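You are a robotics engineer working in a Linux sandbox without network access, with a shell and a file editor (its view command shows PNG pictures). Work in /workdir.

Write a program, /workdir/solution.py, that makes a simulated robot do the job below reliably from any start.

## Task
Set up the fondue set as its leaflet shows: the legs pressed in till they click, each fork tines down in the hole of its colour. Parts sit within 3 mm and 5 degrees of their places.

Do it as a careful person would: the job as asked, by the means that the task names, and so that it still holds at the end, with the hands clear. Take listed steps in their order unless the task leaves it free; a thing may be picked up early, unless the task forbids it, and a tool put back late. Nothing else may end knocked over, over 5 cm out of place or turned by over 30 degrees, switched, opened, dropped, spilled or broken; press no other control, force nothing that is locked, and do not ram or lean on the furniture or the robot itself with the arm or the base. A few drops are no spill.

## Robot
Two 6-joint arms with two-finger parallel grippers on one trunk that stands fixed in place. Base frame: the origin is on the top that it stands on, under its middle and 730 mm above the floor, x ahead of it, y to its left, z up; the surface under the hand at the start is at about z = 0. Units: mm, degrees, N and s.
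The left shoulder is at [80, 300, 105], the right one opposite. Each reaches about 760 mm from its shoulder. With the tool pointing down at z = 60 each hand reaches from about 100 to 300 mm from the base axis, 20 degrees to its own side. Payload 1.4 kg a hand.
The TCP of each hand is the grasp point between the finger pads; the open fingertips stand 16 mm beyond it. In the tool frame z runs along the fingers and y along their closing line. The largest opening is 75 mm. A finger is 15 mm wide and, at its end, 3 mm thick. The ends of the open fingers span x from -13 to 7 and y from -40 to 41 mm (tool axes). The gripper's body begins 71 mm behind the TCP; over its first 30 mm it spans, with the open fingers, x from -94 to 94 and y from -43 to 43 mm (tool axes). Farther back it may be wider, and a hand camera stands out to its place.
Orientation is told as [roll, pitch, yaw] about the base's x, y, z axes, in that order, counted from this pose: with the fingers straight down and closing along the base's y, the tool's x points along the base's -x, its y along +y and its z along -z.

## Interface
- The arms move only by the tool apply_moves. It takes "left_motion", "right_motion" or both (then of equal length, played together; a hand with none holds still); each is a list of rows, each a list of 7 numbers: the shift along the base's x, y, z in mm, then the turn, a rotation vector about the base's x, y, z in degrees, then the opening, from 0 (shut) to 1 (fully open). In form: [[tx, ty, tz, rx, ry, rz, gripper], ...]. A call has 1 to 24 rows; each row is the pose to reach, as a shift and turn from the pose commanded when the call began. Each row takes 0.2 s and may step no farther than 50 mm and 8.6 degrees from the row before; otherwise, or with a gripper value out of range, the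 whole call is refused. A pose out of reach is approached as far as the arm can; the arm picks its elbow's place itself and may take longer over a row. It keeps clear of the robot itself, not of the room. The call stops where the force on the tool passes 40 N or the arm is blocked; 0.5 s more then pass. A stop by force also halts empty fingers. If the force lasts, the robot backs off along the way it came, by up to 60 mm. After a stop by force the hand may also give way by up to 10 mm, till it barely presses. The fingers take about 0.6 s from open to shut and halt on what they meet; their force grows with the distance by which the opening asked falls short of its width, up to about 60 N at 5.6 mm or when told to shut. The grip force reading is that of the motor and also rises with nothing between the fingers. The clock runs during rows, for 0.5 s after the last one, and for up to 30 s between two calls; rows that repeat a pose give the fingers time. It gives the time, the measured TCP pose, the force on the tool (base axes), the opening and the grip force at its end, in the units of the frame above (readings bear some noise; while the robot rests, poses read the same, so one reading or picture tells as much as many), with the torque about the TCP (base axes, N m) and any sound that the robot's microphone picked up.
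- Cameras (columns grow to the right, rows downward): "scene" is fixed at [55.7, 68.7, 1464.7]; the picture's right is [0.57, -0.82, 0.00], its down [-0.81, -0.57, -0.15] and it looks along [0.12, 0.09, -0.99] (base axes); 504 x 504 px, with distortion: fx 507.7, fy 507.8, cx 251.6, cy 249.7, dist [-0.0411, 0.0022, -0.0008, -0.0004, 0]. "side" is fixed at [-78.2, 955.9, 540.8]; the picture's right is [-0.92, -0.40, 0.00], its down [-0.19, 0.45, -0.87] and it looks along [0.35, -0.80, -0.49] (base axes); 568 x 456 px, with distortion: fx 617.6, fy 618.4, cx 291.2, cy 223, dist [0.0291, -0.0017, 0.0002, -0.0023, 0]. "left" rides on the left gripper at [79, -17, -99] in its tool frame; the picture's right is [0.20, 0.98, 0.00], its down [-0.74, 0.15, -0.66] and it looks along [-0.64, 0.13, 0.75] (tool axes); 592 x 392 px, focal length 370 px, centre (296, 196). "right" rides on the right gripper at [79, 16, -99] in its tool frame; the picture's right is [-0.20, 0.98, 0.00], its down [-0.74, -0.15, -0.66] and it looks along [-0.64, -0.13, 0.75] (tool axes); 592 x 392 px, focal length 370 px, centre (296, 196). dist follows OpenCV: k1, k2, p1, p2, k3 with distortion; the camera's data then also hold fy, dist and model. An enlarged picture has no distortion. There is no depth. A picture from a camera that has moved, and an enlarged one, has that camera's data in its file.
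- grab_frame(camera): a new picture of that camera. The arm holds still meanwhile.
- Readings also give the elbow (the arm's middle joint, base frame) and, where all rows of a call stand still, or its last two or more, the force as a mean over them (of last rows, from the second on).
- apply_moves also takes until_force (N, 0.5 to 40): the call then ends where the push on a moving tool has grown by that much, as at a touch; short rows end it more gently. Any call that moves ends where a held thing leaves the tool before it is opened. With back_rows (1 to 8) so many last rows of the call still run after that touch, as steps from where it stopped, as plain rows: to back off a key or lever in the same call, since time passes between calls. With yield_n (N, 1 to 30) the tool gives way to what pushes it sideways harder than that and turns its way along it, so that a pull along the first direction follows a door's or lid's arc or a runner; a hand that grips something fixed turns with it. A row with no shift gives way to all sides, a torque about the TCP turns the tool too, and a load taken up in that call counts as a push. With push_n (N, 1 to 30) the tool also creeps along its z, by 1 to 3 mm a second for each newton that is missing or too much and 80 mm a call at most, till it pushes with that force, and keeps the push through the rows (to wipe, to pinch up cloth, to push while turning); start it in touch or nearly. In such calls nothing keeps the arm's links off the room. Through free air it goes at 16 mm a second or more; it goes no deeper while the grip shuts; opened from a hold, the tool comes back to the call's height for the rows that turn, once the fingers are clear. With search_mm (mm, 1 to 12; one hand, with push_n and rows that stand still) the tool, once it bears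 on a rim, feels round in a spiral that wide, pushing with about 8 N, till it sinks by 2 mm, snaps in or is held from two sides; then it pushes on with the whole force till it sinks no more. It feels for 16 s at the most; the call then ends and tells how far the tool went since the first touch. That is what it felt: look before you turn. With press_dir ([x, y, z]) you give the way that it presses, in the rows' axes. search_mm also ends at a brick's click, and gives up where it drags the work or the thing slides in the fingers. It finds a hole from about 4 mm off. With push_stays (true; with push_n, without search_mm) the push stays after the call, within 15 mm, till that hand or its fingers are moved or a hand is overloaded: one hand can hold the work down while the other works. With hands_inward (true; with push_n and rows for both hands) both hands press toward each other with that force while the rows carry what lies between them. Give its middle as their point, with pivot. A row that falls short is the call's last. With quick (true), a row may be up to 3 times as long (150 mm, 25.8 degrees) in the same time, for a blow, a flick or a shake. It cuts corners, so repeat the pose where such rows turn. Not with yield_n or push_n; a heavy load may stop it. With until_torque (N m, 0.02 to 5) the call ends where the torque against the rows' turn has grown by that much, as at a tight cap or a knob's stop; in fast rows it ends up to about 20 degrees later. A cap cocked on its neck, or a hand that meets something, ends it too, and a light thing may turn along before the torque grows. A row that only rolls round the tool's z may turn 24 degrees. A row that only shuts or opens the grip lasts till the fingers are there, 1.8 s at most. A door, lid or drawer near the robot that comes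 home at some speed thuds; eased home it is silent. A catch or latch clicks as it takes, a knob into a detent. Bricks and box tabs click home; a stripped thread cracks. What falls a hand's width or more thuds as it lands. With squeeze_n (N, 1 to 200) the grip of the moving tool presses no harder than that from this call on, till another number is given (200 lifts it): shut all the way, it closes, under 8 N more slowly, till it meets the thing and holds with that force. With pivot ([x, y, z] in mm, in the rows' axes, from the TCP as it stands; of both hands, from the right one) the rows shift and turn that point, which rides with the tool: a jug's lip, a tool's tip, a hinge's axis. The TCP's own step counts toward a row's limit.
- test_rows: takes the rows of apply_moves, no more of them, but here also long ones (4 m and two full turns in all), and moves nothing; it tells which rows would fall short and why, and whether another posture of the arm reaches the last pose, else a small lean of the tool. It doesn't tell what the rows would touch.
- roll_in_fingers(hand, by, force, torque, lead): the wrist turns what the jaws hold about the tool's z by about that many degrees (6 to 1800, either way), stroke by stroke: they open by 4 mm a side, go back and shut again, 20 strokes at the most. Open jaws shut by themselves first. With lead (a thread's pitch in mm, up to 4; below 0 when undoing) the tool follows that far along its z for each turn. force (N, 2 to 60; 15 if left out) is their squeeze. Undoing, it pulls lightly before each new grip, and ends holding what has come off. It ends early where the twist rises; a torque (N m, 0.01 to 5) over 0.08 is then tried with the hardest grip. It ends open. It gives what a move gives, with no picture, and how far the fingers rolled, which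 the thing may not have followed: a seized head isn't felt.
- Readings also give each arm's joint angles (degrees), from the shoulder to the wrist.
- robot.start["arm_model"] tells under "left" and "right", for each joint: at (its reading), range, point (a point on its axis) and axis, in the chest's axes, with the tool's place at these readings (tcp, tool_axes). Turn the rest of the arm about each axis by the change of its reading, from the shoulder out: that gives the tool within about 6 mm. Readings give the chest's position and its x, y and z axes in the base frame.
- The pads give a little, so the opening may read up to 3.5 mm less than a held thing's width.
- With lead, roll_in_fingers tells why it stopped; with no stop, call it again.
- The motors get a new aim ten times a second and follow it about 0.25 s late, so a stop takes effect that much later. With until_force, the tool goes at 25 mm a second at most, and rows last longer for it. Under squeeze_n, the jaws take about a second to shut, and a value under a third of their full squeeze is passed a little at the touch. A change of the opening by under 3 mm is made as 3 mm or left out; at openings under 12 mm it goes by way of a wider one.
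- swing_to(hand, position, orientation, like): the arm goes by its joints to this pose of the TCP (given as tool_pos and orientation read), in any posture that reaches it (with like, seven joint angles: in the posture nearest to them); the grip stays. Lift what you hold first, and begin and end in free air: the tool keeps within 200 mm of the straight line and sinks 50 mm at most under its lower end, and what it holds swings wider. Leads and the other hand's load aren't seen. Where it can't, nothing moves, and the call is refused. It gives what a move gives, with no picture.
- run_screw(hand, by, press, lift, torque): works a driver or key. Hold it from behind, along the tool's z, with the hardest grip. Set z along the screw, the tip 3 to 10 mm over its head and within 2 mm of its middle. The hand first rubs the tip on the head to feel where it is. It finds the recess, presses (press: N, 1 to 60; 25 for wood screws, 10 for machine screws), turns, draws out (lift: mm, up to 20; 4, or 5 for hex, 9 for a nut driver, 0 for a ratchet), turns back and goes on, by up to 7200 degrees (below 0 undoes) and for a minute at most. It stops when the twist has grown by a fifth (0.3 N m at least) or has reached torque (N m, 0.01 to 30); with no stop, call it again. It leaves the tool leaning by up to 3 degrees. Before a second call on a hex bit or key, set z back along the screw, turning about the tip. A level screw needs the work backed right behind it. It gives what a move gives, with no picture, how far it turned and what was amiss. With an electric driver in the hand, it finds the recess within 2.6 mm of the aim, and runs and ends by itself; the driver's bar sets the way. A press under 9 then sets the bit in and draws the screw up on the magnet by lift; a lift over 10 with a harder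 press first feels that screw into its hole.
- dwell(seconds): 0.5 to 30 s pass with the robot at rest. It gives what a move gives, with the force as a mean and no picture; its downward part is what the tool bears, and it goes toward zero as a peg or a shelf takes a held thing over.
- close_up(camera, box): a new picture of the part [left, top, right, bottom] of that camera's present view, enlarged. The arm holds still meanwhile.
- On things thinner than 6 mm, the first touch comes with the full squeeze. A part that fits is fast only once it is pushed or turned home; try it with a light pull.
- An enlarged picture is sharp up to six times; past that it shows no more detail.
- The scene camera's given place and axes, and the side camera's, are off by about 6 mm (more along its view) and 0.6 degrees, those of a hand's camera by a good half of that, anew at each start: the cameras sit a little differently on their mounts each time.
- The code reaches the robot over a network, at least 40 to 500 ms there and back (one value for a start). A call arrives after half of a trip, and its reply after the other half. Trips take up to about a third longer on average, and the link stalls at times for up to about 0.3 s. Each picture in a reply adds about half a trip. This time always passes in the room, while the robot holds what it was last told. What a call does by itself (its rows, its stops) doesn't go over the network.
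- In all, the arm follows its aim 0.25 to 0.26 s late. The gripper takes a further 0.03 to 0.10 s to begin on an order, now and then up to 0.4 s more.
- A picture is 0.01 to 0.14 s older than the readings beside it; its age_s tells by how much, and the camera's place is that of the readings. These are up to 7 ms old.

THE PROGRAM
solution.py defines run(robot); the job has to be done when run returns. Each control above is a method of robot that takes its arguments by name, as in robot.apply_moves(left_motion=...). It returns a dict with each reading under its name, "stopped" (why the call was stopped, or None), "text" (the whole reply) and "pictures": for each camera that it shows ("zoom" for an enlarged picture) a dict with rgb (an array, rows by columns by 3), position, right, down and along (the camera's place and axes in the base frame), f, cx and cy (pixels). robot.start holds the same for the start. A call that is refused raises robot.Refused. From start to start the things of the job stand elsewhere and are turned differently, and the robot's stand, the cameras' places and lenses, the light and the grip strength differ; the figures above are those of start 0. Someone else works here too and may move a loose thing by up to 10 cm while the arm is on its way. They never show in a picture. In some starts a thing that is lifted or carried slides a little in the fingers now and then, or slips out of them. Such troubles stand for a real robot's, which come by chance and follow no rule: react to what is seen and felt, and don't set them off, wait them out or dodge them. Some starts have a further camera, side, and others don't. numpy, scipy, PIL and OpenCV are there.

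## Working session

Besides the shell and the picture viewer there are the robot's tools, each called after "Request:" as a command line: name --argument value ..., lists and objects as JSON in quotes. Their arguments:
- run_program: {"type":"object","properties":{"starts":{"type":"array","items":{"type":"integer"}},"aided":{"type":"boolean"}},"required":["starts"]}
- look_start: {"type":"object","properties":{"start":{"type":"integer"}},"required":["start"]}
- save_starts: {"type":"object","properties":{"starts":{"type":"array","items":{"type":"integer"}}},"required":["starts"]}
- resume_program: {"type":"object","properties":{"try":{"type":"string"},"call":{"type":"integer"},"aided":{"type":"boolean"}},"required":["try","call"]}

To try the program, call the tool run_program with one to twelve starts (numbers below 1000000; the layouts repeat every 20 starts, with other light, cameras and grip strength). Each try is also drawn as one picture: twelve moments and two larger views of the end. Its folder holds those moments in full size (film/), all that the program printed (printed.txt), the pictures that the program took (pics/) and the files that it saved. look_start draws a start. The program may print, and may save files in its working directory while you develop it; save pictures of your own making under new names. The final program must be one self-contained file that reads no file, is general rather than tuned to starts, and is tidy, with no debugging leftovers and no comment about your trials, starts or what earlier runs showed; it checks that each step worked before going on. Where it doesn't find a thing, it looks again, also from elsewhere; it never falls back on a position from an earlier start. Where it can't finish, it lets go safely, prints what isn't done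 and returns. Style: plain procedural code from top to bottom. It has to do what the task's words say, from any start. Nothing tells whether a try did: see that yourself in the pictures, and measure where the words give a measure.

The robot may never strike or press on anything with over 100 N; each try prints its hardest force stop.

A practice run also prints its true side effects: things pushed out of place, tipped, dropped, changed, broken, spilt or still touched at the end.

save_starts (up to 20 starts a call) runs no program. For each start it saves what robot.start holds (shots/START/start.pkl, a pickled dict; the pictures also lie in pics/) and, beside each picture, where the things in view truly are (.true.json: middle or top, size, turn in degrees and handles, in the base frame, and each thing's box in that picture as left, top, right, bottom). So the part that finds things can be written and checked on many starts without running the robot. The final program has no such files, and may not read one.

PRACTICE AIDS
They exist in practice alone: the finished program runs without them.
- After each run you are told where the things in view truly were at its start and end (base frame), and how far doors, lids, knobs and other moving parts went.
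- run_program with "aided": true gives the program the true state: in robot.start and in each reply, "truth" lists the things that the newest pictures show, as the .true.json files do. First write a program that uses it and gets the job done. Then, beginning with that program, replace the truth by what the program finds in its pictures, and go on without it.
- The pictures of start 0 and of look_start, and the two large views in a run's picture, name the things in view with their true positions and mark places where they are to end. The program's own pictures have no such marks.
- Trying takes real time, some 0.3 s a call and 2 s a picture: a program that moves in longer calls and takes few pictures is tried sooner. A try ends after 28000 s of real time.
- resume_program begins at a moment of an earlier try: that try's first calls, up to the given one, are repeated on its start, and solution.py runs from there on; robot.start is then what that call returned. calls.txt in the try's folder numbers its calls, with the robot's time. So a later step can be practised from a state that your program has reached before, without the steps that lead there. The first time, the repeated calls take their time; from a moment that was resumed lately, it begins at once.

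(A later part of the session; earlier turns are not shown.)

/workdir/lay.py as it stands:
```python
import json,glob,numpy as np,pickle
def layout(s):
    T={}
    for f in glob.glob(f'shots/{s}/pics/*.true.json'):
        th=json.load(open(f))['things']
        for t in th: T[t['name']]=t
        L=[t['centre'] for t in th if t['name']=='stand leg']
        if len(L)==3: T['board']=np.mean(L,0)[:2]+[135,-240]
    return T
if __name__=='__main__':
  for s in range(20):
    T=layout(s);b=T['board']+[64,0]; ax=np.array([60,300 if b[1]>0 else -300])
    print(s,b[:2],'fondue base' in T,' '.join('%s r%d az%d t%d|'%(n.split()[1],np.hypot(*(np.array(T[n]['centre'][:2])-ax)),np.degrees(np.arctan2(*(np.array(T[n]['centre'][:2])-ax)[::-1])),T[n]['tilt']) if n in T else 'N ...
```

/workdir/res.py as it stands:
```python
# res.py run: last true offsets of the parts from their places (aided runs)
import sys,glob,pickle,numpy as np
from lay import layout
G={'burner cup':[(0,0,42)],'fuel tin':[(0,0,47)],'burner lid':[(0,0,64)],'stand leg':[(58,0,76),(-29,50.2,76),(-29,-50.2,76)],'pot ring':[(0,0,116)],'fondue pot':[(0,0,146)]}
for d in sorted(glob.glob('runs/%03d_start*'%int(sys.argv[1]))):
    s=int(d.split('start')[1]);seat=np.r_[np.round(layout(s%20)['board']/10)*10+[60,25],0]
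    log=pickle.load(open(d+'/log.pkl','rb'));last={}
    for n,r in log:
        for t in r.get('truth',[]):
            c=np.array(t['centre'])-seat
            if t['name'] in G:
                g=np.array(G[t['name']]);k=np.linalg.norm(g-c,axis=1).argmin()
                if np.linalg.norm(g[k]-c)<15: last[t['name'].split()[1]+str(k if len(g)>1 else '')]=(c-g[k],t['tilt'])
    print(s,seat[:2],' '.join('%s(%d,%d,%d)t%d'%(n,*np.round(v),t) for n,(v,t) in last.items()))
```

```bash
cd /workdir && cat src/f_find.py; cat fk.py fk2.py nt.sh
```

```text
# ------------------------------------------------------------------ searching the table

def scene_views(robot, arms):
    """Enlarged pictures from the scene camera that together cover the table."""
    camera, views = read_camera(robot.start['pictures']['scene']), []
    hidden = [np.vstack(surface_points([part]) + circle(22, 0, 6)[:, None]) for arm in arms for part in arm_solids(arm)]
    for target in grid((170, 470), (-600, -300, 0, 300, 600), [20]):
        picture = take_picture(robot, 'scene', zoom_box(robot, 'scene', camera, target + grid([-190, 190], [-190, 190], [0])))
        views.append(dict(make_view(picture, read_camera(picture), hidden), target=target, reach=150))
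        views[-1]['id'] = DEV['n']  # dbg
    return views


def table_spots(job, step):
    """Spots where a loose part may lie: on the table, the board or the base's plate."""
    spots, surroundings = grid(np.arange(20, 620, step), np.arange(-750, 750, step), [0]), put_at(job['board'], SURROUNDINGS)
    for top in (surroundings[0], *put_at(job['base'], BASE['solids'][:1])):
        spots[gaps_to([top], spots * [1, 1, 0] + UP * 5) < 0, 2] = top[-1]
    return spots[(gaps_to(surroundings[1:], spots + UP * 30) > 0) & (length(spots - job['arms'][0]['foot']) < 630)]


def resting(thing, rest, yaws):
    """Poses of a thing that leans by rest[0] degrees, with its middle rest[1] over the origin."""
    return frame(UP * rest[1]) @ about('z', np.array(yaws)) @ about('y', -rest[0]) @ frame(-UP * thing['middle'])


def likely_spots(view, spots, thing, height):
    """The spots at which the view could show the thing's middle, in groups that are seen from about the same side."""
    spots = spots[np.abs(spots - view['target'])[:, :2].max(1) <= view['reach']]
    pixels = project(view, spots + UP * height)
    likely = pick_pixels(view['clear'], pixels) > 0
    if 'hue' in thing:
        hues = np.clip(128 + 100 * np.log(view['rgb'] + 25) @ thing['hue'], 0, 255).astype(np.uint8)
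        likely &= pick_pixels(cv2.subtract(hues, cv2.medianBlur(hues, 51)), pixels) > 20
    groups = np.rint((spots[likely] - view['target']) / view['pose'][2, 3] * 3)[:, :2] @ [1, 100]
    return [spots[likely][groups == group] for group in np.unique(groups)]


def sightings(views, spots, thing, rest):
    """The best few places at which the views show something like a thing at rest: the match and pose of each."""
    found, middles, best = [], [], []
    for view in views:
        for near in likely_spots(view, spots, thing, rest[1]):
            for turn in resting(thing, rest, range(0, 360, 8) if rest[0] == 90 else thing.get('yaws', [0])):
                poses, edges = frame(near) @ turn, visible_edges(view, thing, frame(near.mean(0)) @ turn)
                poses = poses[np.argsort(-best_match(view, edges[::len(edges) // 14 + 1], poses, 4))[:100]]
                found += zip(best_match(view, edges, poses, 4), poses, [view] * len(poses))
    for _, pose, view in sorted(found, key=lambda entry: -entry[0]):
        middle = carry(pose, [UP * thing['middle']])[0]
        if all(length(middle - other) > 15 for other in middles):
            middles.append(middle)
            best.append(search_pose([view], thing, pose, [8, 8, 0, 0, 0, 8], frame(middle))[::-1])
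        if len(best) == 8:
            break
    return best


def note_parts(job, views, leads, least):
    """Add what the views show to the `leads` for each missing part, and take up the likeliest that matches well enough."""
    for name, part in PARTS.items():
        if name in job['things']:
            continue
        spots, taken = table_spots(job, 4), set_solids(dict(job, stands=[]))[1:] + job['mistakes'].get(name, [])
        for rest in part['rests'] if name in job['upset'] else [np.add(part['rests'][0], (0, part.get('stand', 0)))]:
            for match, pose in sightings(views, spots[gaps_to(taken, spots + UP * rest[1]) > 11], part, rest):
                likely = [solid(0, 99, at=job['last'][name][:2])] if name in job['last'] else put_at(job['board'], SURROUNDINGS[:1])
                way = gaps_to(likely, middle_of(name, pose)[None] * [1, 1, 0], 300.0)[0]
                leads[name].append((match - abs(rest[0] - part['rests'][0][0]) / 1000 - np.clip(way - 110, 0, 150) / 1000, pose))
        leads[name] = [(value, pose) for value, pose in leads[name] if gaps_to(taken, middle_of(name, pose)[None])[0] > 11
                       and gaps_to(taken, carry(pose, surface_points(part['solids']))).min() > -8]
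        value, pose = max(leads[name], key=lambda lead: lead[0], default=(0, None))
        note('leads', name, least, ' '.join('%.2f%s%d' % (m, middle_of(name, p).round(), angle(p[:3, 2], UP)) for m, p in sorted(leads[name], key=lambda l: -l[0])[:3]))  # dbg
        if value > least * (0.75 if 'hue' in part else 1):
            job['things'][name] = pose


def search_by_hand(job, views, leads, names):
    """Look over the table with the hand's camera till these parts are found; first where the `views` are blind."""
    arm, spots = job['arms'][0], table_spots(job, 20) + UP * 20
    azimuth, reach, pitch, yaw = grid(range(-75, 76, 15), (200, 270, 340), (5, 15, 25), (-105, -70, 0, 70, 105)).T
    tools = (frame(arm['foot']) @ about('z', azimuth) @ frame(np.outer(reach, [1, 0, 0]) + UP * 190)
             @ about('y', -pitch) @ tilt(yaw))
    tools = tools[joint_room(arm, motor_angles(arm, tools)) > 3]
    tools = tools[arm_gaps(arm, motor_angles(arm, tools), obstacles(job, arm), hand_balls(arm, arm['opening'])).min(1) > 35]
    local = carry(inverse(tools @ hand_camera(arm)), spots)
    sees = (np.abs(local[..., :2] / local[..., 2:] - [0, -0.22]) < [0.65, 0.22]).all(-1) & (length(local) < 430) & (local[..., 2] > 0)
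    hidden = np.all([pick_pixels(view['clear'], project(view, spots + circle(25, 0, 4)[:, None])) == 0 for view in views], 0)
    unseen = (0.05 + hidden.mean(0)) * np.exp(-gaps_to(put_at(job['board'], SURROUNDINGS[:1]), spots, 300.0) / 120)
    for name in set(names) & set(job['last']):
        unseen = unseen / 5 + (0.25 + hidden.mean(0)) * np.exp(-(length(spots - job['last'][name]) / 130) ** 2)
    for least in np.linspace(0.56, 0.36, 12):
        if all(name in job['things'] for name in names):
            break
        best = (sees @ unseen).argmax()
        travel(job, arm, tools[best])
        note_parts(job, [dict(hand_view(arm), target=spots[sees[best]].mean(0), reach=260)], leads, least)
        unseen[sees[best]] /= 4
        sees[best] = False


def search(job, name):
    """Look for a part that isn't where it was, with the arms out of the way and high over the board."""
    wary = dict(job, stands=job['stands'] + put_at(job['board'], [solid(0, 72, half=BOARD_HALF + 60, at=BOARD_MIDDLE)]))
    for arm in job['arms']:
        park(wary, arm, 100)
    views = [dict(view, earlier=earlier) for view, earlier in zip(scene_views(job['robot'], job['arms']), job['views'])]
    leads = {name: [] for name in PARTS}
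    note_parts(job, views, leads, 0.5)
    for arm in job['arms']:
        park(wary, arm, 0)
    search_by_hand(job, views, leads, [name])


def locate(job, name):
    """Find out exactly where a part is."""
    for searches in range(6):
        if name in job['things']:
            middle = middle_of(name, job['things'][name])
            if not searches:
                job['last'][name] = middle
            try:
                if inspect(job, name):
                    return
            except Failed:
                if near_goal(job, name, job['things'][name]):
                    raise
                del job['things'][name]
            if searches:
                job['mistakes'].setdefault(name, []).append(solid(0, 200, 12, at=middle[:2]))
        if searches > 1:
            job['upset'].add(name)
        search(job, name)
    raise Failed(f"the {name} can't be found")


def survey(robot, arms):
    """Find the base and the parts, and calibrate both arms. The arm nearer to the base works, the other one watches."""
    for swing in (100, 50, 0):
        for arm in arms:
            way = [np.linspace(a, b, 25) for a, b in ((angles_now(arm), folded(arm, 0)), (folded(arm, 0), folded(arm, swing)))]
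            play(arm, paced(arm, np.vstack(way), 45))
        views = scene_views(robot, arms)
        spots = grid(np.arange(200, 620, 4), np.arange(-600, 600, 4), [0])
        match, base = max(sightings(views, spots, BASE, (0, 0)), key=lambda lead: lead[0])
        note('base at', match, six_of(base))  # dbg
        if match > 0.6:
            break
    else:
        raise Failed("the base can't be found")
    arms.sort(key=lambda arm: length(arm['foot'] - base[:3, 3]))
    job = dict(robot=robot, arms=arms, base=base, board=base, views=views, things={}, stands=[],
               last={}, upset=set(), mistakes={}, clicked=set())
    leads = {name: [] for name in PARTS}
    note_parts(job, views, leads, 0.58)
    for arm, count in zip(arms[::-1], (3, 8)):
        park(job, arms[1], 0)
        park(job, arm, 0)
        calibrate(job, arm, count)
    search_by_hand(job, views, leads, PARTS)
    job['stands'] = [solid(0, 32, 28, at=pose[:2, 3]) for name, pose in job['things'].items() if PARTS[name]['kind'] == 'leg']
    job['rests'] = [part for name, pose in job['things'].items() if PARTS[name]['kind'] == 'fork'
                    for part in put_at(pose, [solid(0, 178, 25)])]
    return job
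# fk.py runs...: true states of forks standing in the block (distinct states), from aided logs
import sys,glob,pickle,numpy as np
from lay import layout
for r in sys.argv[1:]:
  for d in sorted(glob.glob('runs/%03d_start*'%int(r))):
    s=int(d.split('start')[1]);seat=np.r_[np.round(layout(s%20)['board']/10)*10+[60,25],0]
    try: log=pickle.load(open(d+'/log.pkl','rb'))
    except Exception: continue
    out={};w=None
    hand='right' if s%20 in (1,11) else 'left'
    for i,(n,r_) in enumerate(log):
        w=r_.get(hand+'_width',w)
        for t in r_.get('truth',[]):
            if t['name']=='fondue fork' and w>18:
                c=np.array(t['centre'])-seat-[0,-117,121];k=int(np.clip(np.round((c[0]+54)/36),0,3));c[0]-=k*36-54
                if np.abs(c).max()<14:
                    v='(%d,%d,%d)t%s y%s'%(*np.round(c),t['tilt'],t['yaw'])
                    L=out.setdefault(k,[])
                    if not L or L[-1]!=v: L.append(v)
    if out: print(d[5:],' | '.join('%d: '%k+' '.join(v) for k,v in sorted(out.items(),reverse=True)))
# fk2.py RUN_START: forks' true states around each release
import sys,glob,pickle,numpy as np
from lay import layout
for a in sys.argv[1:]:
    d=glob.glob('runs/%03d_start%s'%(int(a.split('_')[0]),a.split('_')[1]))[0]
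    s=int(d.split('start')[1]);seat=np.r_[np.round(layout(s%20)['board']/10)*10+[60,25],0]
    log=pickle.load(open(d+'/log.pkl','rb'));hand='right' if s%20 in (1,11) else 'left';w=75;last={};out=[]
    for i,(n,r) in enumerate(log):
        w0=w;w=r.get(hand+'_width',w)
        if w0<15<=w: out.append('\n  OPEN@%d'%i)
        if w<15<=w0: out.append('shut@%d'%i)
        for t in r.get('truth',[]):
            if t['name']=='fondue fork':
                c=np.array(t['centre'])-seat-[0,-117,121];k=int(np.clip(np.round((c[0]+54)/36),0,3));c[0]-=k*36-54
                if np.abs(c[:2]).max()<14 and c[2]<70:
                    v='%s(%d,%d,%d)t%s'%('bgyr'[k],*np.round(c),t['tilt'])
                    if last.get(k)!=v: out.append('%d:%s'%(i,v))
                    last[k]=v
    t=' '.join(out).split('\n');print(a);print('\n'.join(l for l in t if ':' in l))
#!/bin/bash
# nt.sh run_start from to [grep -v pattern]
f=$(ls -d runs/$(printf %03d ${1%_*})_start${1#*_})/notes.txt
awk -v a=$2 -v b=$3 '{n=$1; gsub(/[][]/,"",n); if(n+0>=a && n+0<=b && $1 ~ /^\[/) print}' $f | grep -Ev "${4:-route}" | sed 's/  */ /g; s/\[ /[/g; s/ \]/]/g' | cut -c1-${W:-190}
```

```bash
cd /workdir && python3 fk.py 17 | cut -c1-900; python3 res.py 17; W=170 ./nt.sh 17_44 290 400 'route|play|base|part '
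```

```text
017_start21 3: (-8,-1,-1)t7 y91.0 (2,0,0)t0 y91.0 | 2: (-8,0,-1)t7 y90.0 (2,0,0)t0 y96.0 (3,0,0)t0 y96.0 | 1: (-8,-1,-1)t7 y90.0 (2,-1,0)t0 y85.0 | 0: (-8,-1,-1)t7 y90.0
017_start42 3: (-8,1,-1)t7 y90.0 (2,1,0)t0 y89.0 (3,1,0)t0 y89.0 | 2: (-8,1,-1)t7 y90.0 (3,1,0)t0 y90.0 | 1: (-8,1,-1)t7 y90.0 (2,1,0)t0 y87.0 | 0: (-8,1,-1)t7 y90.0
017_start44 3: (-8,1,-1)t7 y90.0 (2,0,0)t0 y88.0 | 2: (-8,0,-1)t7 y90.0 (2,0,0)t0 y90.0 (3,0,0)t0 y90.0 | 1: (-8,0,-1)t7 y90.0 (2,0,0)t0 y93.0 | 0: (-8,-1,-1)t7 y90.0
017_start5 3: (-8,1,-1)t7 y90.0 (2,1,0)t0 y90.0 | 2: (-8,0,-1)t7 y90.0 (-8,-1,-1)t7 y90.0 (-8,1,-1)t7 y90.0 (-8,-1,-1)t7 y90.0 (3,-1,0)t0 y91.0 | 1: (-8,1,-1)t7 y90.0 (2,1,0)t0 y90.0 (3,1,0)t1 y89.0
017_start51 3: (-8,-1,-1)t7 y90.0 (2,-1,0)t0 y94.0 (-8,-1,-1)t7 y91.0 (2,-1,0)t0 y89.0 | 2: (-8,0,-1)t7 y90.0 (2,0,0)t0 y91.0 (-8,-1,-1)t7 y90.0 (2,-1,0)t0 y86.0 (-8,-1,-1)t7 y90.0 (2,-1,0)t0 y90.0 | 1: (-8,-1,-1)t7 y90.0 (2,-1,0)t0 y94.0 | 0: (-8,-1,-1)t7 y90.0 (-8,-1,-1)t7 y89.0
017_start57 3: (-8,1,-1)t7 y89.0 (2,1,0)t0 y90.0 | 2: (-8,1,-1)t7 y90.0 (-8,0,-1)t7 y90.0 (2,0,0)t0 y91.0 (3,0,0)t0 y91.0 | 1: (-8,-1,-1)t7 y90.0 (-8,-1,-1)t7 y91.0 (2,3,0)t2 y93.0 (-8,3,0)t7 y95.0 (-8,6,-1)t8 y93.0 (-8,1,-1)t7 y89.0 (-8,0,0)t7 y95.0 (-8,0,0)t7 y86.0 (2,0,0)t0 y89.0
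21 [ 430. -135.] cup(0,-1,0)t0 tin(0,-2,0)t0 lid(0,-2,0)t0 leg0(0,0,0)t0 leg1(0,0,0)t0 leg2(0,0,0)t0 ring(0,1,0)t0 pot(0,-1,0)t0
42 [380. 265.] cup(-1,0,0)t0 tin(1,1,0)t0 lid(0,0,0)t0 leg0(0,0,0)t0 leg1(0,0,0)t0 leg2(0,0,0)t0 ring(-1,0,0)t0 pot(1,1,0)t0
44 [380. 315.] cup(0,-1,0)t0 tin(0,0,0)t0 lid(0,0,0)t0 leg0(0,0,0)t0 leg1(0,0,0)t0 leg2(0,0,0)t0 ring(0,0,0)t0 pot(2,0,0)t0
5 [380. 315.] cup(0,0,0)t0 tin(1,0,0)t0 lid(-1,-1,0)t0 leg0(0,0,0)t0 leg1(0,0,0)t0 leg2(0,0,0)t0 ring(-1,0,0)t0 pot(0,1,0)t0
51 [ 430. -135.] cup(-1,0,0)t0 tin(-1,0,0)t0 lid(-1,0,0)t0 leg0(0,0,0)t0 leg1(0,0,0)t0 leg2(0,0,0)t0 ring(-2,0,0)t0 pot(0,0,0)t0
57 [430. 265.] cup(-1,1,0)t0 tin(0,2,0)t0 lid(0,1,0)t0 leg0(0,0,0)t0 leg1(0,0,0)t0 leg2(0,0,0)t0 ring(1,0,0)t0 pot(1,-1,0)t0
[290] in place? pot [1.71 -0.49 -0.64] [-0.04 0.45 1.6]
[290] viewpoints left 382 -8.74 [1. 1.]
[294] in place? red fork [-129.7 -171.59 -53.32] [-129.31 -0.96 -124.48]
[294] grasp red fork [1, 1] 0.69 0.93
[303] held red fork near [0.43 0.26 -2.31 -0.24 0.19 0.41] gain 1.17 0.89 [1.53 -0.03 -5.09 -0.22 -1.41 0.56]
[303] place red fork 2 0.93 [437.5 200.45 32. -0. -0. -179.99]
[306] held red fork near [0.77 -0.08 -2.05 0.13 -0.06 -0.14] gain 1.01 0.83 [0.89 -0.13 -2.46 0.23 0.14 -0.13]
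[307] bring 57 [0.24 0.4 58.03 0.15 0.11 -0.11]
[308] held red fork near [0.06 -0.04 -0.22 0.07 0.12 0.01] gain 1.01 0.82 [0.06 -0.09 -0.47 0.15 1.19 -0.05]
[308] viewpoints right 82 0.07 [0.81 0.81]
[315] bring 52 [1.04 -1.06 51.8 -0.05 0.01 0.06]
[316] bring 52 [1.3 -0.41 50.6 -0.13 -0.19 0.14]
[317] bring 52 [-0.66 -0.38 53.02 -0.01 0.01 0.07]
[318] bring 52 [-0.66 -0.49 53.02 -0.01 0.01 0.07]
[319] bring 52 [0.4 0.73 51.85 -0.03 -0.1 0.06]
[321] bring 42 [0.45 -0.26 42.37 -0.01 -0.09 0.06]
[322] bring 8 [0.13 0.51 8.73 0.04 0. -0.03]
[323] bring -1.50 [0.45 0.91 -1.38 0.24 -0.11 -0.16]
[329] pushed 26.00 [24.74 -0.79 -1.6]
[332] stays? [3.6, 6.36]
[333] pushed 26.60 [25.58 -1.53 -1.68]
[336] stays? [3.22, 6.7]
[337] pushed 27.20 [25.48 -0.89 -1.62]
[340] stays? [3.16, 6.14]
[341] pushed 27.80 [26.29 -1.35 -2.57]
[344] stays? [2.94, 6.61]
[345] pushed 28.40 [26.49 -1.15 -2.28]
[348] stays? [6.77, 3.71]
[348] viewpoints right 81 -2.15 [0.96 0.96]
[354] in place? red fork [2.45 0.49 -1.67] [-0.04 0.47 -0.]
[354] viewpoints left 279 -8.12 [1. 0.93]
[359] in place? yellow fork [-94.05 -84.27 -53.04] [127.78 1.73 126.33]
[359] grasp yellow fork [1, 0] 0.67 0.92
[368] held yellow fork near [-1.16 0.17 -1.1 -0.07 -0.03 -0.04] gain 0.80 0.89 [-1.54 0.12 -2.2 -0.17 -1.28 -0.03]
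[368] place yellow fork 2 0.92 [401.5 200.45 32. -0. -0. -179.99]
[371] held yellow fork near [0.34 -0.01 -0.9 0.08 0.12 -0.04] gain 0.99 0.78 [0.45 -0.1 -1.49 0.18 1.1 -0.13]
[372] bring 57 [0.77 0.27 55.99 -0.2 -0.15 -0.06]
[373] held yellow fork near [0.34 -0.09 -0.84 0.07 -0.01 -0.] gain 0.99 0.78 [1.28 -0.2 -2.53 0.13 -2.02 0.08]
[373] viewpoints right 88 -0.79 [0.81 0.77]
[380] bring 52 [-0.63 -0.44 52.68 0.04 0.4 0.15]
[381] bring 52 [-0.32 -0.59 52.78 -0.02 0.22 -0.15]
[383] bring 42 [0.21 -0.81 40.97 -0.14 -0.06 -0.18]
[384] bring 8 [0.74 0.12 7.76 -0.09 -0.07 -0.27]
[385] bring -1.50 [0.59 0.68 -1.46 0.15 -0.5 -0.3]
[391] pushed 26.00 [25.11 -0.67 -0.24]
[394] stays? [4.48, 2.76]
[394] viewpoints right 91 -3.30 [0.96 0.96]
[400] in place? yellow fork [2.49 -0.07 -0.75] [-0.05 0.16 0.]
[400] viewpoints left 362 -7.90 [0.93 0.93]
```

```bash
cd /workdir && for s in 42 44 57 5 21 51; do echo "== $s"; W=120 ./nt.sh 17_$s 270 2200 'route|play|base|part |viewp|bring|held|place |grasp|leads|pushed' | awk '/stays/{printf "%s ", ($3+0>0?"":"") $3 $4; next}{print}' | cut -c1-330 | head -40; done
```

```text
== 42
[271] in place? pot [1. -0.06 -0.84] [-0.41 -0.6 -0.74]
[275] in place? red fork [-133.69 -168.42 -51.58] [0.85 -89.91 -0.81]
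[2.65,7.05] [2.65,5.69] [2.65,5.5] [2.64,5.77] [2.27,6.85] [2.73,5.29] [2.81,6.63] [2.31,6.61] [2.51,5.68] [2.41,6.84] [6.96,1.77] [354] in place? red fork [2.51 1.01 -1.61] [-0. 0.21 0.]
[358] in place? yellow fork [-97.62 -84.42 -53.1] [2.83 -89.54 -2.54]
[4.61,5.73] [4.37,5.29] [4.6,4.62] [4.68,4.42] [410] in place? yellow fork [-6.57 -2.41 -2.38] [3.49 2.97 0.]
[3.69,5.14] [3.5,5.18] [3.51,5.26] [3.41,5.32] [3.64,5.01] [4.0,5.66] [4.25,5.95] [0.5,5.68] [0.54,5.81] [3.75,5.39] [5.36,2.24] [491] in place? yellow fork [2.63 0.86 -1.67] [-0.05 0.07 0.]
[495] in place? green fork [-61.97 -208.93 -47.3] [-128.97 -1.34 -124.78]
[2.09,4.3] [2.3,5.65] [2.18,4.29] [2.3,4.44] [2.27,4.29] [2.31,5.39] [2.2,5.37] [2.22,5.6] [4.68,3.68] [571] in place? green fork [2.4 1.08 -0.95] [-0. 0.47 -0.]
[575] in place? blue fork [-26.35 -125.5 -52.34] [127.75 1.23 126.29]
[1.44,4.84] [1.6,5.02] [1.92,4.62] [1.73,4.89] [1.65,4.71] [1.65,5.0] [1.56,5.06] [1.64,5.07] [5.04,2.18] [645] FAILED blue fork the arm was stopped on its way
[652] in place? blue fork [2.53 1.19 -0.67] [-0.04 0.31 -0.]
== 44
[290] in place? pot [1.71 -0.49 -0.64] [-0.04 0.45 1.6]
[294] in place? red fork [-129.7 -171.59 -53.32] [-129.31 -0.96 -124.48]
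[3.6,6.36] [3.22,6.7] [3.16,6.14] [2.94,6.61] [6.77,3.71] [354] in place? red fork [2.45 0.49 -1.67] [-0.04 0.47 -0.]
[359] in place? yellow fork [-94.05 -84.27 -53.04] [127.78 1.73 126.33]
[4.48,2.76] [400] in place? yellow fork [2.49 -0.07 -0.75] [-0.05 0.16 0.]
[404] in place? green fork [-59.11 -211.43 -49.87] [-0.05 -89.54 -0.5]
[4.58,5.3] [3.77,5.4] [4.01,5.28] [4.15,5.13] [4.26,5.43] [2.54,5.11] [4.27,2.86] [471] in place? green fork [2.6 -0.35 -0.6] [-0.03 0.11 0.]
[475] in place? blue fork [-22.61 -126.25 -51.5] [127.14 1.17 126.53]
[3.49,3.54] [3.32,3.83] [3.18,4.02] [3.55,3.65] [3.37,4.13] [4.1,2.26] [536] in place? blue fork [2.55 -0.07 -1.16] [-0.13 0.34 0.]
== 57
[278] in place? pot [0.57 -1.16 -0.58] [0.28 -0.05 0.53]
[283] in place? red fork [-131.6 -168.29 -53.07] [1. -89.76 -1.19]
[3.12,6.74] [2.91,6.63] [3.0,6.52] [2.37,6.58] [2.69,6.38] [2.73,6.56] [2.74,6.5] [2.4,6.34] [6.48,4.27] [353] in place? red fork [2.39 0.81 -1.62] [-0.04 0.45 0.]
[357] in place? yellow fork [-96.45 -84.8 -52.8] [-0.3 -89.84 0.06]
[4.69,5.22] [4.69,5.26] [5.02,4.91] [408] in place? yellow fork [-5.98 -2. -2.34] [3.07 3.18 0.]
[0.6,5.52] [0.87,5.25] [0.23,3.97] [0.69,5.36] [0.77,4.44] [0.72,5.38] [2.62,5.07] [1.08,5.4] [4.67,2.71] [479] in place? yellow fork [2.52 -0.42 -1.62] [-0.03 0.3 0.]
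[483] in place? green fork [-60.03 -210.69 -52.62] [0.04 -89.51 -0.8]
[1.37,5.12] [1.42,4.34] [1.29,4.41] [1.16,5.1] [1.26,5.03] [1.39,5.32] [3.4,5.1] [1.31,5.04] [1.34,0.43] [555] in place? green fork [-2.19 -0.85 -4.71] [-0.25 7.11 0.]
[-0.04,-0.02] [0.3,0.25] [599] in place? green fork [-8.79 14.66 -1.15] [-4.91 2.06 0.]
[2.53,5.34] [2.64,5.41] [2.51,5.33] [1.96,5.25] [1.31,-0.01] [653] in place? green fork [-2.51 0.18 -1.98] [-0.6 6.78 -0.]
[2.82,5.5] [2.58,5.23] [2.87,5.18] [2.59,5.59] [2.53,5.64] [2.73,5.68] [2.75,5.42] [5.63,-0.49] [719] in place? green fork [2.57 -0.36 -0.7] [-0.03 0.27 0.]
[723] in place? blue fork [-216.58 -124.19 -51.] [127.43 0.98 125.73]
[0.32,-0.85] [799] in place? blue fork [-171.74 279.6 -69.19] [68.39 -70.02 68.21]
[804] in place? blue fork [-172.54 279.72 -73.01] [66.7 -69.8 67.52]
[808] in place? blue fork [-168.41 290.37 -73.64] [69.33 -68.37 68.74]
[812] in place? blue fork [-166.74 290.65 -74.16] [68.75 -67.28 70.93]
[816] in place? blue fork [-171.71 286.22 -68.76] [68.37 -68.91 69.26]
[820] in place? blue fork [-172.87 287.77 -72.91] [66.34 -69.49 68.04]
[824] in place? blue fork [-172.73 287.23 -73.54] [65.94 -68.99 68.4]
[828] in place? blue fork [-173.19 287.76 -70.49] [-71.28 -67.66 -71.48]
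[855] in place? blue fork [-172.38 287.22 -67.54] [68.35 -69.95 68.19]
[859] in place? blue fork [-170.56 287.8 -72.44] [67.28 -69.12 68.74]
[863] in place? blue fork [-170.48 288.04 -72.64] [67.22 -69.33 68.47]
[867] in place? blue fork [-172.5 286.95 -71.84] [66.55 -69.46 67.9]
[871] in place? blue fork [-169.07 287.06 -74.66] [67.78 -68.87 68.81]
[875] in place? blue fork [-169.83 287.66 -73.06] [-69.23 -67.25 -71.18]
[879] in place? blue fork [-175.19 285.69 -68.02] [-71.99 -67.34 -71.82]
== 5
[270] in place? pot [-1.45 -1.18 -1.2] [-0.28 0.73 -4.29]
[302] in place? pot [0.61 0.67 -1.31] [0. -0.19 0.59]
[306] in place? red fork [-131.96 -171.27 -51.65] [1.15 -89.95 -1.34]
[4.26,6.65] [4.33,6.56] [5.58,4.72] [354] in place? red fork [2.41 1.22 -1.65] [-0.16 0.28 0.]
[358] in place? yellow fork [-96.6 -85.82 -51.43] [-127.19 0.25 -126.97]
[5.74,5.8] [5.72,4.91] [403] in place? yellow fork [-2.68 -0.6 -0.72] [0.01 7.12 0.]
[5.19,5.06] [445] in place? yellow fork [-2.53 0.99 -1.73] [-0.03 7.15 0.]
[5.63,3.09] [483] in place? yellow fork [2.59 -0.66 -0.74] [-0.02 -0.05 0.]
[487] in place? green fork [-59.12 -211.85 -50.19] [-127.72 -0.05 -126.73]
[3.45,5.23] [3.92,4.94] [3.26,4.97] [5.32,3.45] [540] in place? green fork [2.49 1.21 -1.32] [-0.03 0.42 0.]
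[544] in place? blue fork [-215.88 -130.45 -53.46] [0.85 -89.33 -0.28]
[0.07,-1.09] [729] FAILED blue fork the blue fork can't be found
[931] FAILED blue fork the blue fork can't be found
[1195] FAILED blue fork the blue fork can't be found
[1479] FAILED blue fork the blue fork can't be found
[1772] FAILED blue fork the blue fork can't be found
[2058] FAILED blue fork the blue fork can't be found
[2133] in place? blue fork [-177.55 247.97 -63.67] [67.96 -68.15 69.63]
[2137] in place? blue fork [-174.59 248.27 -68.95] [67.2 -67.8 70.01]
[2141] in place? blue fork [-176.86 248.23 -65.72] [67.99 -68.85 69.11]
[2145] in place? blue fork [-177.76 248.22 -63.09] [-71.3 -68.62 -70.39]
[2149] in place? blue fork [-179.4 248.28 -60.25] [68.39 -70.52 67.64]
[2153] in place? blue fork [-179.55 248.3 -59.44] [-70.86 -68.76 -70.31]
[2157] in place? blue fork [-177.86 248.3 -63.21] [-70.02 -68.35 -70.39]
[2161] in place? blue fork [-178.46 248.24 -62.7] [-72.26 -68.94 -70.45]
[2165] in place? blue fork [-180.88 248.37 -57.46] [68.45 -70.51 67.52]
== 21
[288] in place? pot [-79.1 195.52 -103.61] [0.01 -0.75 -74.19]
[319] in place? pot [0.77 -0.26 -0.96] [0.5 -0.07 -0.35]
[323] in place? red fork [-137.42 -167.66 -54.63] [0.38 -89.25 0.09]
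[330] FAILED red fork the arm was stopped on its way
[6.79,5.23] [363] in place? red fork [2.57 -0.46 -0.92] [0.05 0.98 0.]
[367] in place? yellow fork [-101.34 -84.37 -56.7] [-0.13 -89.32 0.16]
[385] in place? yellow fork [-149.37 194.74 -71.19] [-77.2 -61.59 -76.59]
[4.67,4.73] [4.75,4.98] [4.7,4.9] [5.34,3.25] [435] in place? yellow fork [2.38 0.09 -0.94] [-0.14 0.56 0.]
[439] in place? green fork [-63.63 -206.97 -47.99] [-128.79 -0.8 -125.33]
[4.94,5.53] [4.99,5.25] [5.04,5.24] [5.04,5.24] [4.8,5.34] [5.12,3.52] [497] in place? green fork [2.44 -0.93 -1.3] [0.31 0.83 -0.]
[501] in place? blue fork [-27.84 -124.65 -52.89] [-0.76 -88.33 -0.26]
[519] in place? blue fork [-76.51 197.17 -71.02] [-77.28 -61.19 -75.4]
[1.69,3.74] [1.64,2.61] [1.88,3.55] [1.63,3.76] [1.85,3.65] [4.02,2.88] [577] in place? blue fork [2.55 -0.63 -1.75] [0.16 0.39 0.]
== 51
[296] in place? pot [1.66 1.12 -0.85] [0.14 -0.87 0.75]
[300] in place? red fork [-134.84 -162.74 -47.58] [-128.55 -1.92 -124.51]
[4.91,6.19] [5.07,6.14] [4.82,6.34] [5.14,6.36] [5.23,6.33] [6.29,4.02] [358] in place? red fork [2.5 -1.22 -0.53] [0.28 1.51 0.]
[4.61,6.35] [5.14,6.42] [4.81,6.27] [4.82,6.41] [5.05,6.51] [6.34,3.56] [414] in place? red fork [2.54 -0.75 -0.17] [0.41 1.34 -0.]
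[418] in place? yellow fork [-99.24 -82.21 -51.05] [-128.28 -0.25 -126.18]
[436] in place? yellow fork [-156.92 189.93 -65.52] [-76.5 -65.11 -75.38]
[1.04,5.24] [0.66,5.25] [0.64,4.5] [5.67,4.21] [485] in place? yellow fork [2.3 -0.03 -0.27] [0.67 1.39 0.]
[0.54,4.91] [4.5,5.26] [4.8,3.85] [530] in place? yellow fork [2.26 -1.07 1.66] [0.71 1.64 -0.]
[4.77,5.14] [4.7,5.48] [4.67,5.03] [4.68,5.28] [4.77,5.27] [5.35,4.12] [586] in place? yellow fork [2.39 -1.05 -1.] [0.06 1.16 0.]
[590] in place? green fork [-62.86 -207.09 -47.62] [-128.93 -0.66 -125.05]
[4.55,5.15] [4.84,5.36] [4.6,5.19] [4.57,5.14] [4.83,5.29] [5.49,3.3] [651] in place? green fork [2.34 -0.61 -0.58] [0.43 1.29 0.]
[655] in place? blue fork [-26.74 -122.42 -49.05] [-127.49 0.01 -125.16]
[673] in place? blue fork [-84.54 189.6 -69.22] [-75.19 -63.35 -76.51]
[3.96,3.88] [713] in place? blue fork [-7.32 2.05 -2.93] [-2.52 2.9 0.]
[0.79,3.45] [0.87,3.12] [0.85,4.09] [1.0,3.78] [0.94,3.4] [1.0,3.47] [0.72,3.85] [0.99,4.18] [3.86,3.1] [782] in place? blue fork [2.45 -1.1 -1.44] [0.46 0.94 0.]
```

```bash
cd /workdir && W=260 ./nt.sh 17_42 641 647 'xxx'; echo; W=260 ./nt.sh 17_21 323 336 'xxx'; echo;  W=200 ./nt.sh 17_44 145 179 'route|viewp'
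```

```text
[641] play left 6 1101.90 at [303.75 156.17 202.54] lag [0.73 0.29 0.22] F [1.3, -0.6, 0.1] w 0.00 44.60 
[642] stays? [5.04, 2.18]
[642] viewpoints right 88 -2.96 [0.92 0.96]
[642] route 360.69 ends [61.76 36.18] tried 0 0 0.30
[643] play right 13 1105.80 at [170.74 8.08 264.5] lag [-1.67 0.04 -0.07] F [-0.2, -2.6, -3.8] w 74.90 0.00 
[644] route 354.48 ends [36.07 49.53] tried 40.00 0.00 0.15
[645] play right 18 1108.00 at [213.4 21.96 296.96] lag [-177.83 -20.81 96.18] F [-0.9, -1.9, -2.0] w 74.90 0.10 right hand out of reach, approached as far as the arm can: row 6 (row 6: the arm would meet the other arm; short by 15.0 mm and 6.0 degrees)
[645] FAILED blue fork the arm was stopped on its way
[645] route 369.13 ends [30.33 61.76] tried 0 0 0.30
[646] play right 12 1111.10 at [286.39 -291. 208.16] lag [1.33 1.21 0.26] F [3.4, 1.1, 2.4] w 74.90 0.00 
[647] play left 2 1112.40 at [303.46 155.87 202.83] lag [0.43 -0.01 0.52] F [1.1, -1.1, 0.3] w 13.90 0.10 
[647] viewpoints right 85 -2.44 [0.92 0.96]
[647] route 328.61 ends [61.76 52.9] tried 0 0 0.30

[323] part red fork 2 0.55 0.55 [-2.61 -0.49 0.56 0.19 0.75 0.09] [396.46 -422.75 25.72]
[323] in place? red fork [-137.42 -167.66 -54.63] [0.38 -89.25 0.09]
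[323] grasp red fork [1, 2] 0.64 0.98
[323] route 78.63 ends [61.7 39.5] tried 0 0 0.30
[324] play right 24 655.80 at [248.82 -421.16 93.43] lag [1.76 1.83 -0.35] F [0.4, -2.7, 1.5] w 28.30 0.10 
[325] part red fork 1 0.81 0.70 [3.92 0.88 -1.09 0.01 0. -0.1] [400.4 -422.13 26.46]
[326] play right 6 658.30 at [250.81 -419.75 62.37] lag [-0.4 2.23 -0.42] F [-3.8, -1.7, 0.3] w 28.30 0.10 
[327] part red fork 1 0.79 0.81 [0.14 0.6 -0.72 0.01 -0.01 0.04] [400.54 -421.43 25.75]
[328] play right 6 660.90 at [251.6 -419.5 34.35] lag [0. 1.9 2.32] F [-3.9, -4.6, 4.1] w 28.20 0.00 
[329] play right 2 662.20 at [252.04 -418.33 34.26] lag [0.5 3.1 2.22] F [-5.5, -0.4, 2.2] w 12.20 55.80 
[330] play right 7 664.00 at [251.12 -418.43 57.8] lag [-0.26 2.81 -19.32] F [-5.0, -3.1, -1.4] w 12.10 55.60 right hand out of reach, approached as far as the arm can: row 5 (row 5: joint 6 at its end (1 is at the shoulder); short by 8.0 mm and 0.0 degrees)
[330] FAILED red fork the arm was stopped on its way
[330] place red fork 2 0.98 [484.89 -255.14 32. 0. 0. 179.76]
[330] route 425.26 ends [26.24 23.] tried 80.00 0.00 0.15
[331] play right 24 669.70 at [412.46 -350.73 257.16] lag [-1.54 -6.33 0.2] F [1.9, -2.6, 3.0] w 12.10 56.30 
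[332] play right 9 672.20 at [472.63 -262.14 252.63] lag [-3.89 -7.37 1.4] F [-1.0, -1.1, -0.4] w 12.10 56.50 
[333] held red fork near [1.36 -0.1 -0.11 0.16 0.11 -0.18] gain 2.28 0.89 [0.63 -0.39 -0.14 1.35 5.6 -1.41]
[334] play right 5 674.70 at [477.77 -254.02 236.9] lag [1.14 0.77 -0.98] F [-3.6, -1.5, -3.8] w 12.10 56.60 
[334] bring 57 [-0.34 -1.54 56.01 -0.29 -0.29 0.07]
[335] held red fork near [-0.44 0.07 0.61 0.15 0.08 -0.39] gain 1.02 0.89 [-0.72 0.04 1.18 0.14 0.95 -0.38]
[335] viewpoints left 39 4.63 [0.81 0.73]
[335] route 512.16 ends [60.52 34.01] tried 0 0 0.30
[336] play left 18 679.80 at [272.39 -151.65 236.48] lag [0.63 -2.25 1.33] F [0.9, -0.5, 2.9] w 75.00 0.00 

[145] held leg 1 near [0.2 0.42 -0.5 -0.15 -0.2 0.] gain 1.11 0.87 [-0.52 0.39 -2.51 -0.08 0.93 -0.02]
[145] place leg 1 36 0.99 [441.49 317.45 28. 0. 0. -49.99]
[146] play left 15 285.70 at [439.93 317.18 138.46] lag [-0.33 0.12 0.44] F [4.9, 0.2, 1.6] w 14.60 59.20 
[147] play left 5 287.30 at [440.28 317.4 123.08] lag [0.02 0.36 -0.97] F [3.5, 0.3, 0.5] w 14.60 59.20 
[147] bring 22 [-0.48 0.15 20.95 -0.08 0.16 -0.16]
[148] base 0.84 [0.62 1.36 0.78 -0.03 -0.07 -0.02]
[149] play left 2 288.40 at [441.68 317.95 121.58] lag [0.92 -0.42 1.62] F [-0.3, 1.0, 0.6] w 14.60 58.90 
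[149] bring 17 [0.84 0.47 18.61 0.03 0.09 0.07]
[150] play left 2 289.40 at [440.28 319.16 118.78] lag [-0.48 0.68 -1.18] F [4.2, -0.1, 1.3] w 14.60 58.90 
[150] bring 17 [-0.71 -0.06 15.81 -0.15 -0.12 0.2]
[151] play left 2 290.40 at [440.88 318.88 120.01] lag [0.12 0.48 0.02] F [-2.0, -0.1, -1.7] w 14.60 59.10 
[151] bring 17 [-0.42 0.65 17.04 0.19 0.12 -0.1]
[152] play left 2 291.40 at [440.98 318.88 120.01] lag [0.22 0.48 0.02] F [-1.3, -0.2, -2.1] w 14.60 58.70 
[152] bring 17 [-0.36 0.73 17.04 0.19 0.12 -0.1]
[153] play left 2 292.40 at [440.38 318.17 119.99] lag [-0.38 -0.22 -0.08] F [2.9, 0.5, 0.6] w 14.60 59.00 
[153] bring 17 [0.17 -0.16 17.03 0.21 -0.16 -0.05]
[155] play left 4 293.90 at [440.8 318.3 113.15] lag [0.06 -0.09 3.12] F [5.8, 0.0, 7.7] w 14.60 59.20 
[155] bring 7 [0.25 0.15 10.19 0.14 -0.1 -0.05]
[156] play left 4 295.30 at [452.63 319.32 107.91] lag [12.01 0.75 9.32] F [1.5, -0.6, 15.4] w 14.60 58.90 
[157] play left 2 296.30 at [456.34 318.95 101.3] lag [15.72 0.36 6.52] F [3.7, -0.1, 10.9] w 14.60 58.80 
[158] play left 2 297.30 at [456.22 319.27 100.76] lag [15.64 0.68 9.82] F [3.7, -0.5, 18.3] w 14.60 58.90 
[158] FAILED leg 1 the leg 1 doesn't click
[159] play left 9 299.70 at [456.94 319.86 155.67] lag [0.71 0.53 -0.07] F [-0.7, 0.2, -1.8] w 14.60 59.10 
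[160] play left 13 302.90 at [187.62 484.41 137.56] lag [-0.4 0.3 0.1] F [2.0, 1.9, 1.1] w 14.60 59.40 
[161] held leg 1 near [2.7 0.31 -1.35 -0.33 0.4 0.06] gain 1.78 0.92 [-1.22 -0.28 -3.45 -0.29 13.95 0.15]
[161] place leg 1 36 0.99 [441.49 317.45 28. 0. 0. -49.99]
[162] play left 14 306.90 at [440.45 316.61 134.56] lag [-0.41 -0.66 0.14] F [1.3, -0.9, 2.2] w 14.60 59.00 
[163] play left 5 308.50 at [440.59 316.71 121.59] lag [-0.25 -0.51 1.14] F [2.1, 0.1, 1.5] w 14.60 58.40 
[163] bring 22 [0.08 -0.57 23.08 -0.02 0.16 -0.18]
[164] base 0.08 [0.8 0.98 0.31 -0.02 -0.01 0.03]
[165] play right 24 314.30 at [423.83 155.89 196.91] lag [-0.66 0.75 1.24] F [-4.8, -8.1, -4.6] w 75.00 0.00 
[167] play right 24 319.90 at [253.84 195.58 204.36] lag [0.29 -0.58 -1.52] F [2.7, 4.5, 2.4] w 75.00 0.00 
[168] play right 4 321.30 at [237.37 201.88 214.34] lag [-0.25 0.19 -1.65] F [1.6, 2.5, 1.5] w 75.00 0.00 
[170] play right 16 325.20 at [266.22 -303.1 210.87] lag [0.33 -0.87 1.98] F [2.8, 0.4, 3.2] w 75.00 0.00 
[170] base 0.92 [-2.49 0.32 -0.57 -0.08 0.04 0.35]
[170] base 0.97 [-0.94 0.45 2.7 0.42 0.12 0.09]
[170] part leg 1 2 0.88 0.55 [0.74 -0.3 -1.16 0.33 2.51 -0.19] [436.41 315.7 51.47]
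[171] play left 3 326.90 at [442.41 317.68 113.88] lag [0.32 0.1 -0.97] F [2.9, 0.1, 0.3] w 14.60 59.10 
[171] bring 17 [0.12 0.15 15.99 -0.16 0.01 0.17]
[173] play left 4 328.40 at [441.91 318.6 105.55] lag [-0.14 1.03 0.64] F [1.3, 1.1, 0.8] w 14.60 59.70 
[173] bring 7 [-1.08 0.82 7.66 0.23 0.15 0.18]
[174] play left 4 329.80 at [444.78 318.98 98.6] lag [2.91 1.37 6.25] F [0.2, 0.5, 13.1] w 14.60 59.40 
[175] play left 2 330.80 at [445.93 319.09 97.07] lag [4.13 1.49 8.55] F [-3.7, 0.4, 14.7] w 14.60 59.60 heard: snap
[177] play left 3 332.10 at [445.58 319.81 98.28] lag [-0.29 0.7 2.6] F [-6.0, 0.2, 4.4] w 14.60 58.90 
[178] play left 2 333.30 at [445.61 320.14 97.21] lag [-0.29 1. 1.6] F [-2.9, -0.7, 1.3] w 25.60 0.00 
[179] play left 6 335.10 at [447.54 319.38 137.17] lag [1.65 0.27 -0.52] F [-1.2, 0.3, -2.7] w 25.60 0.10 
```

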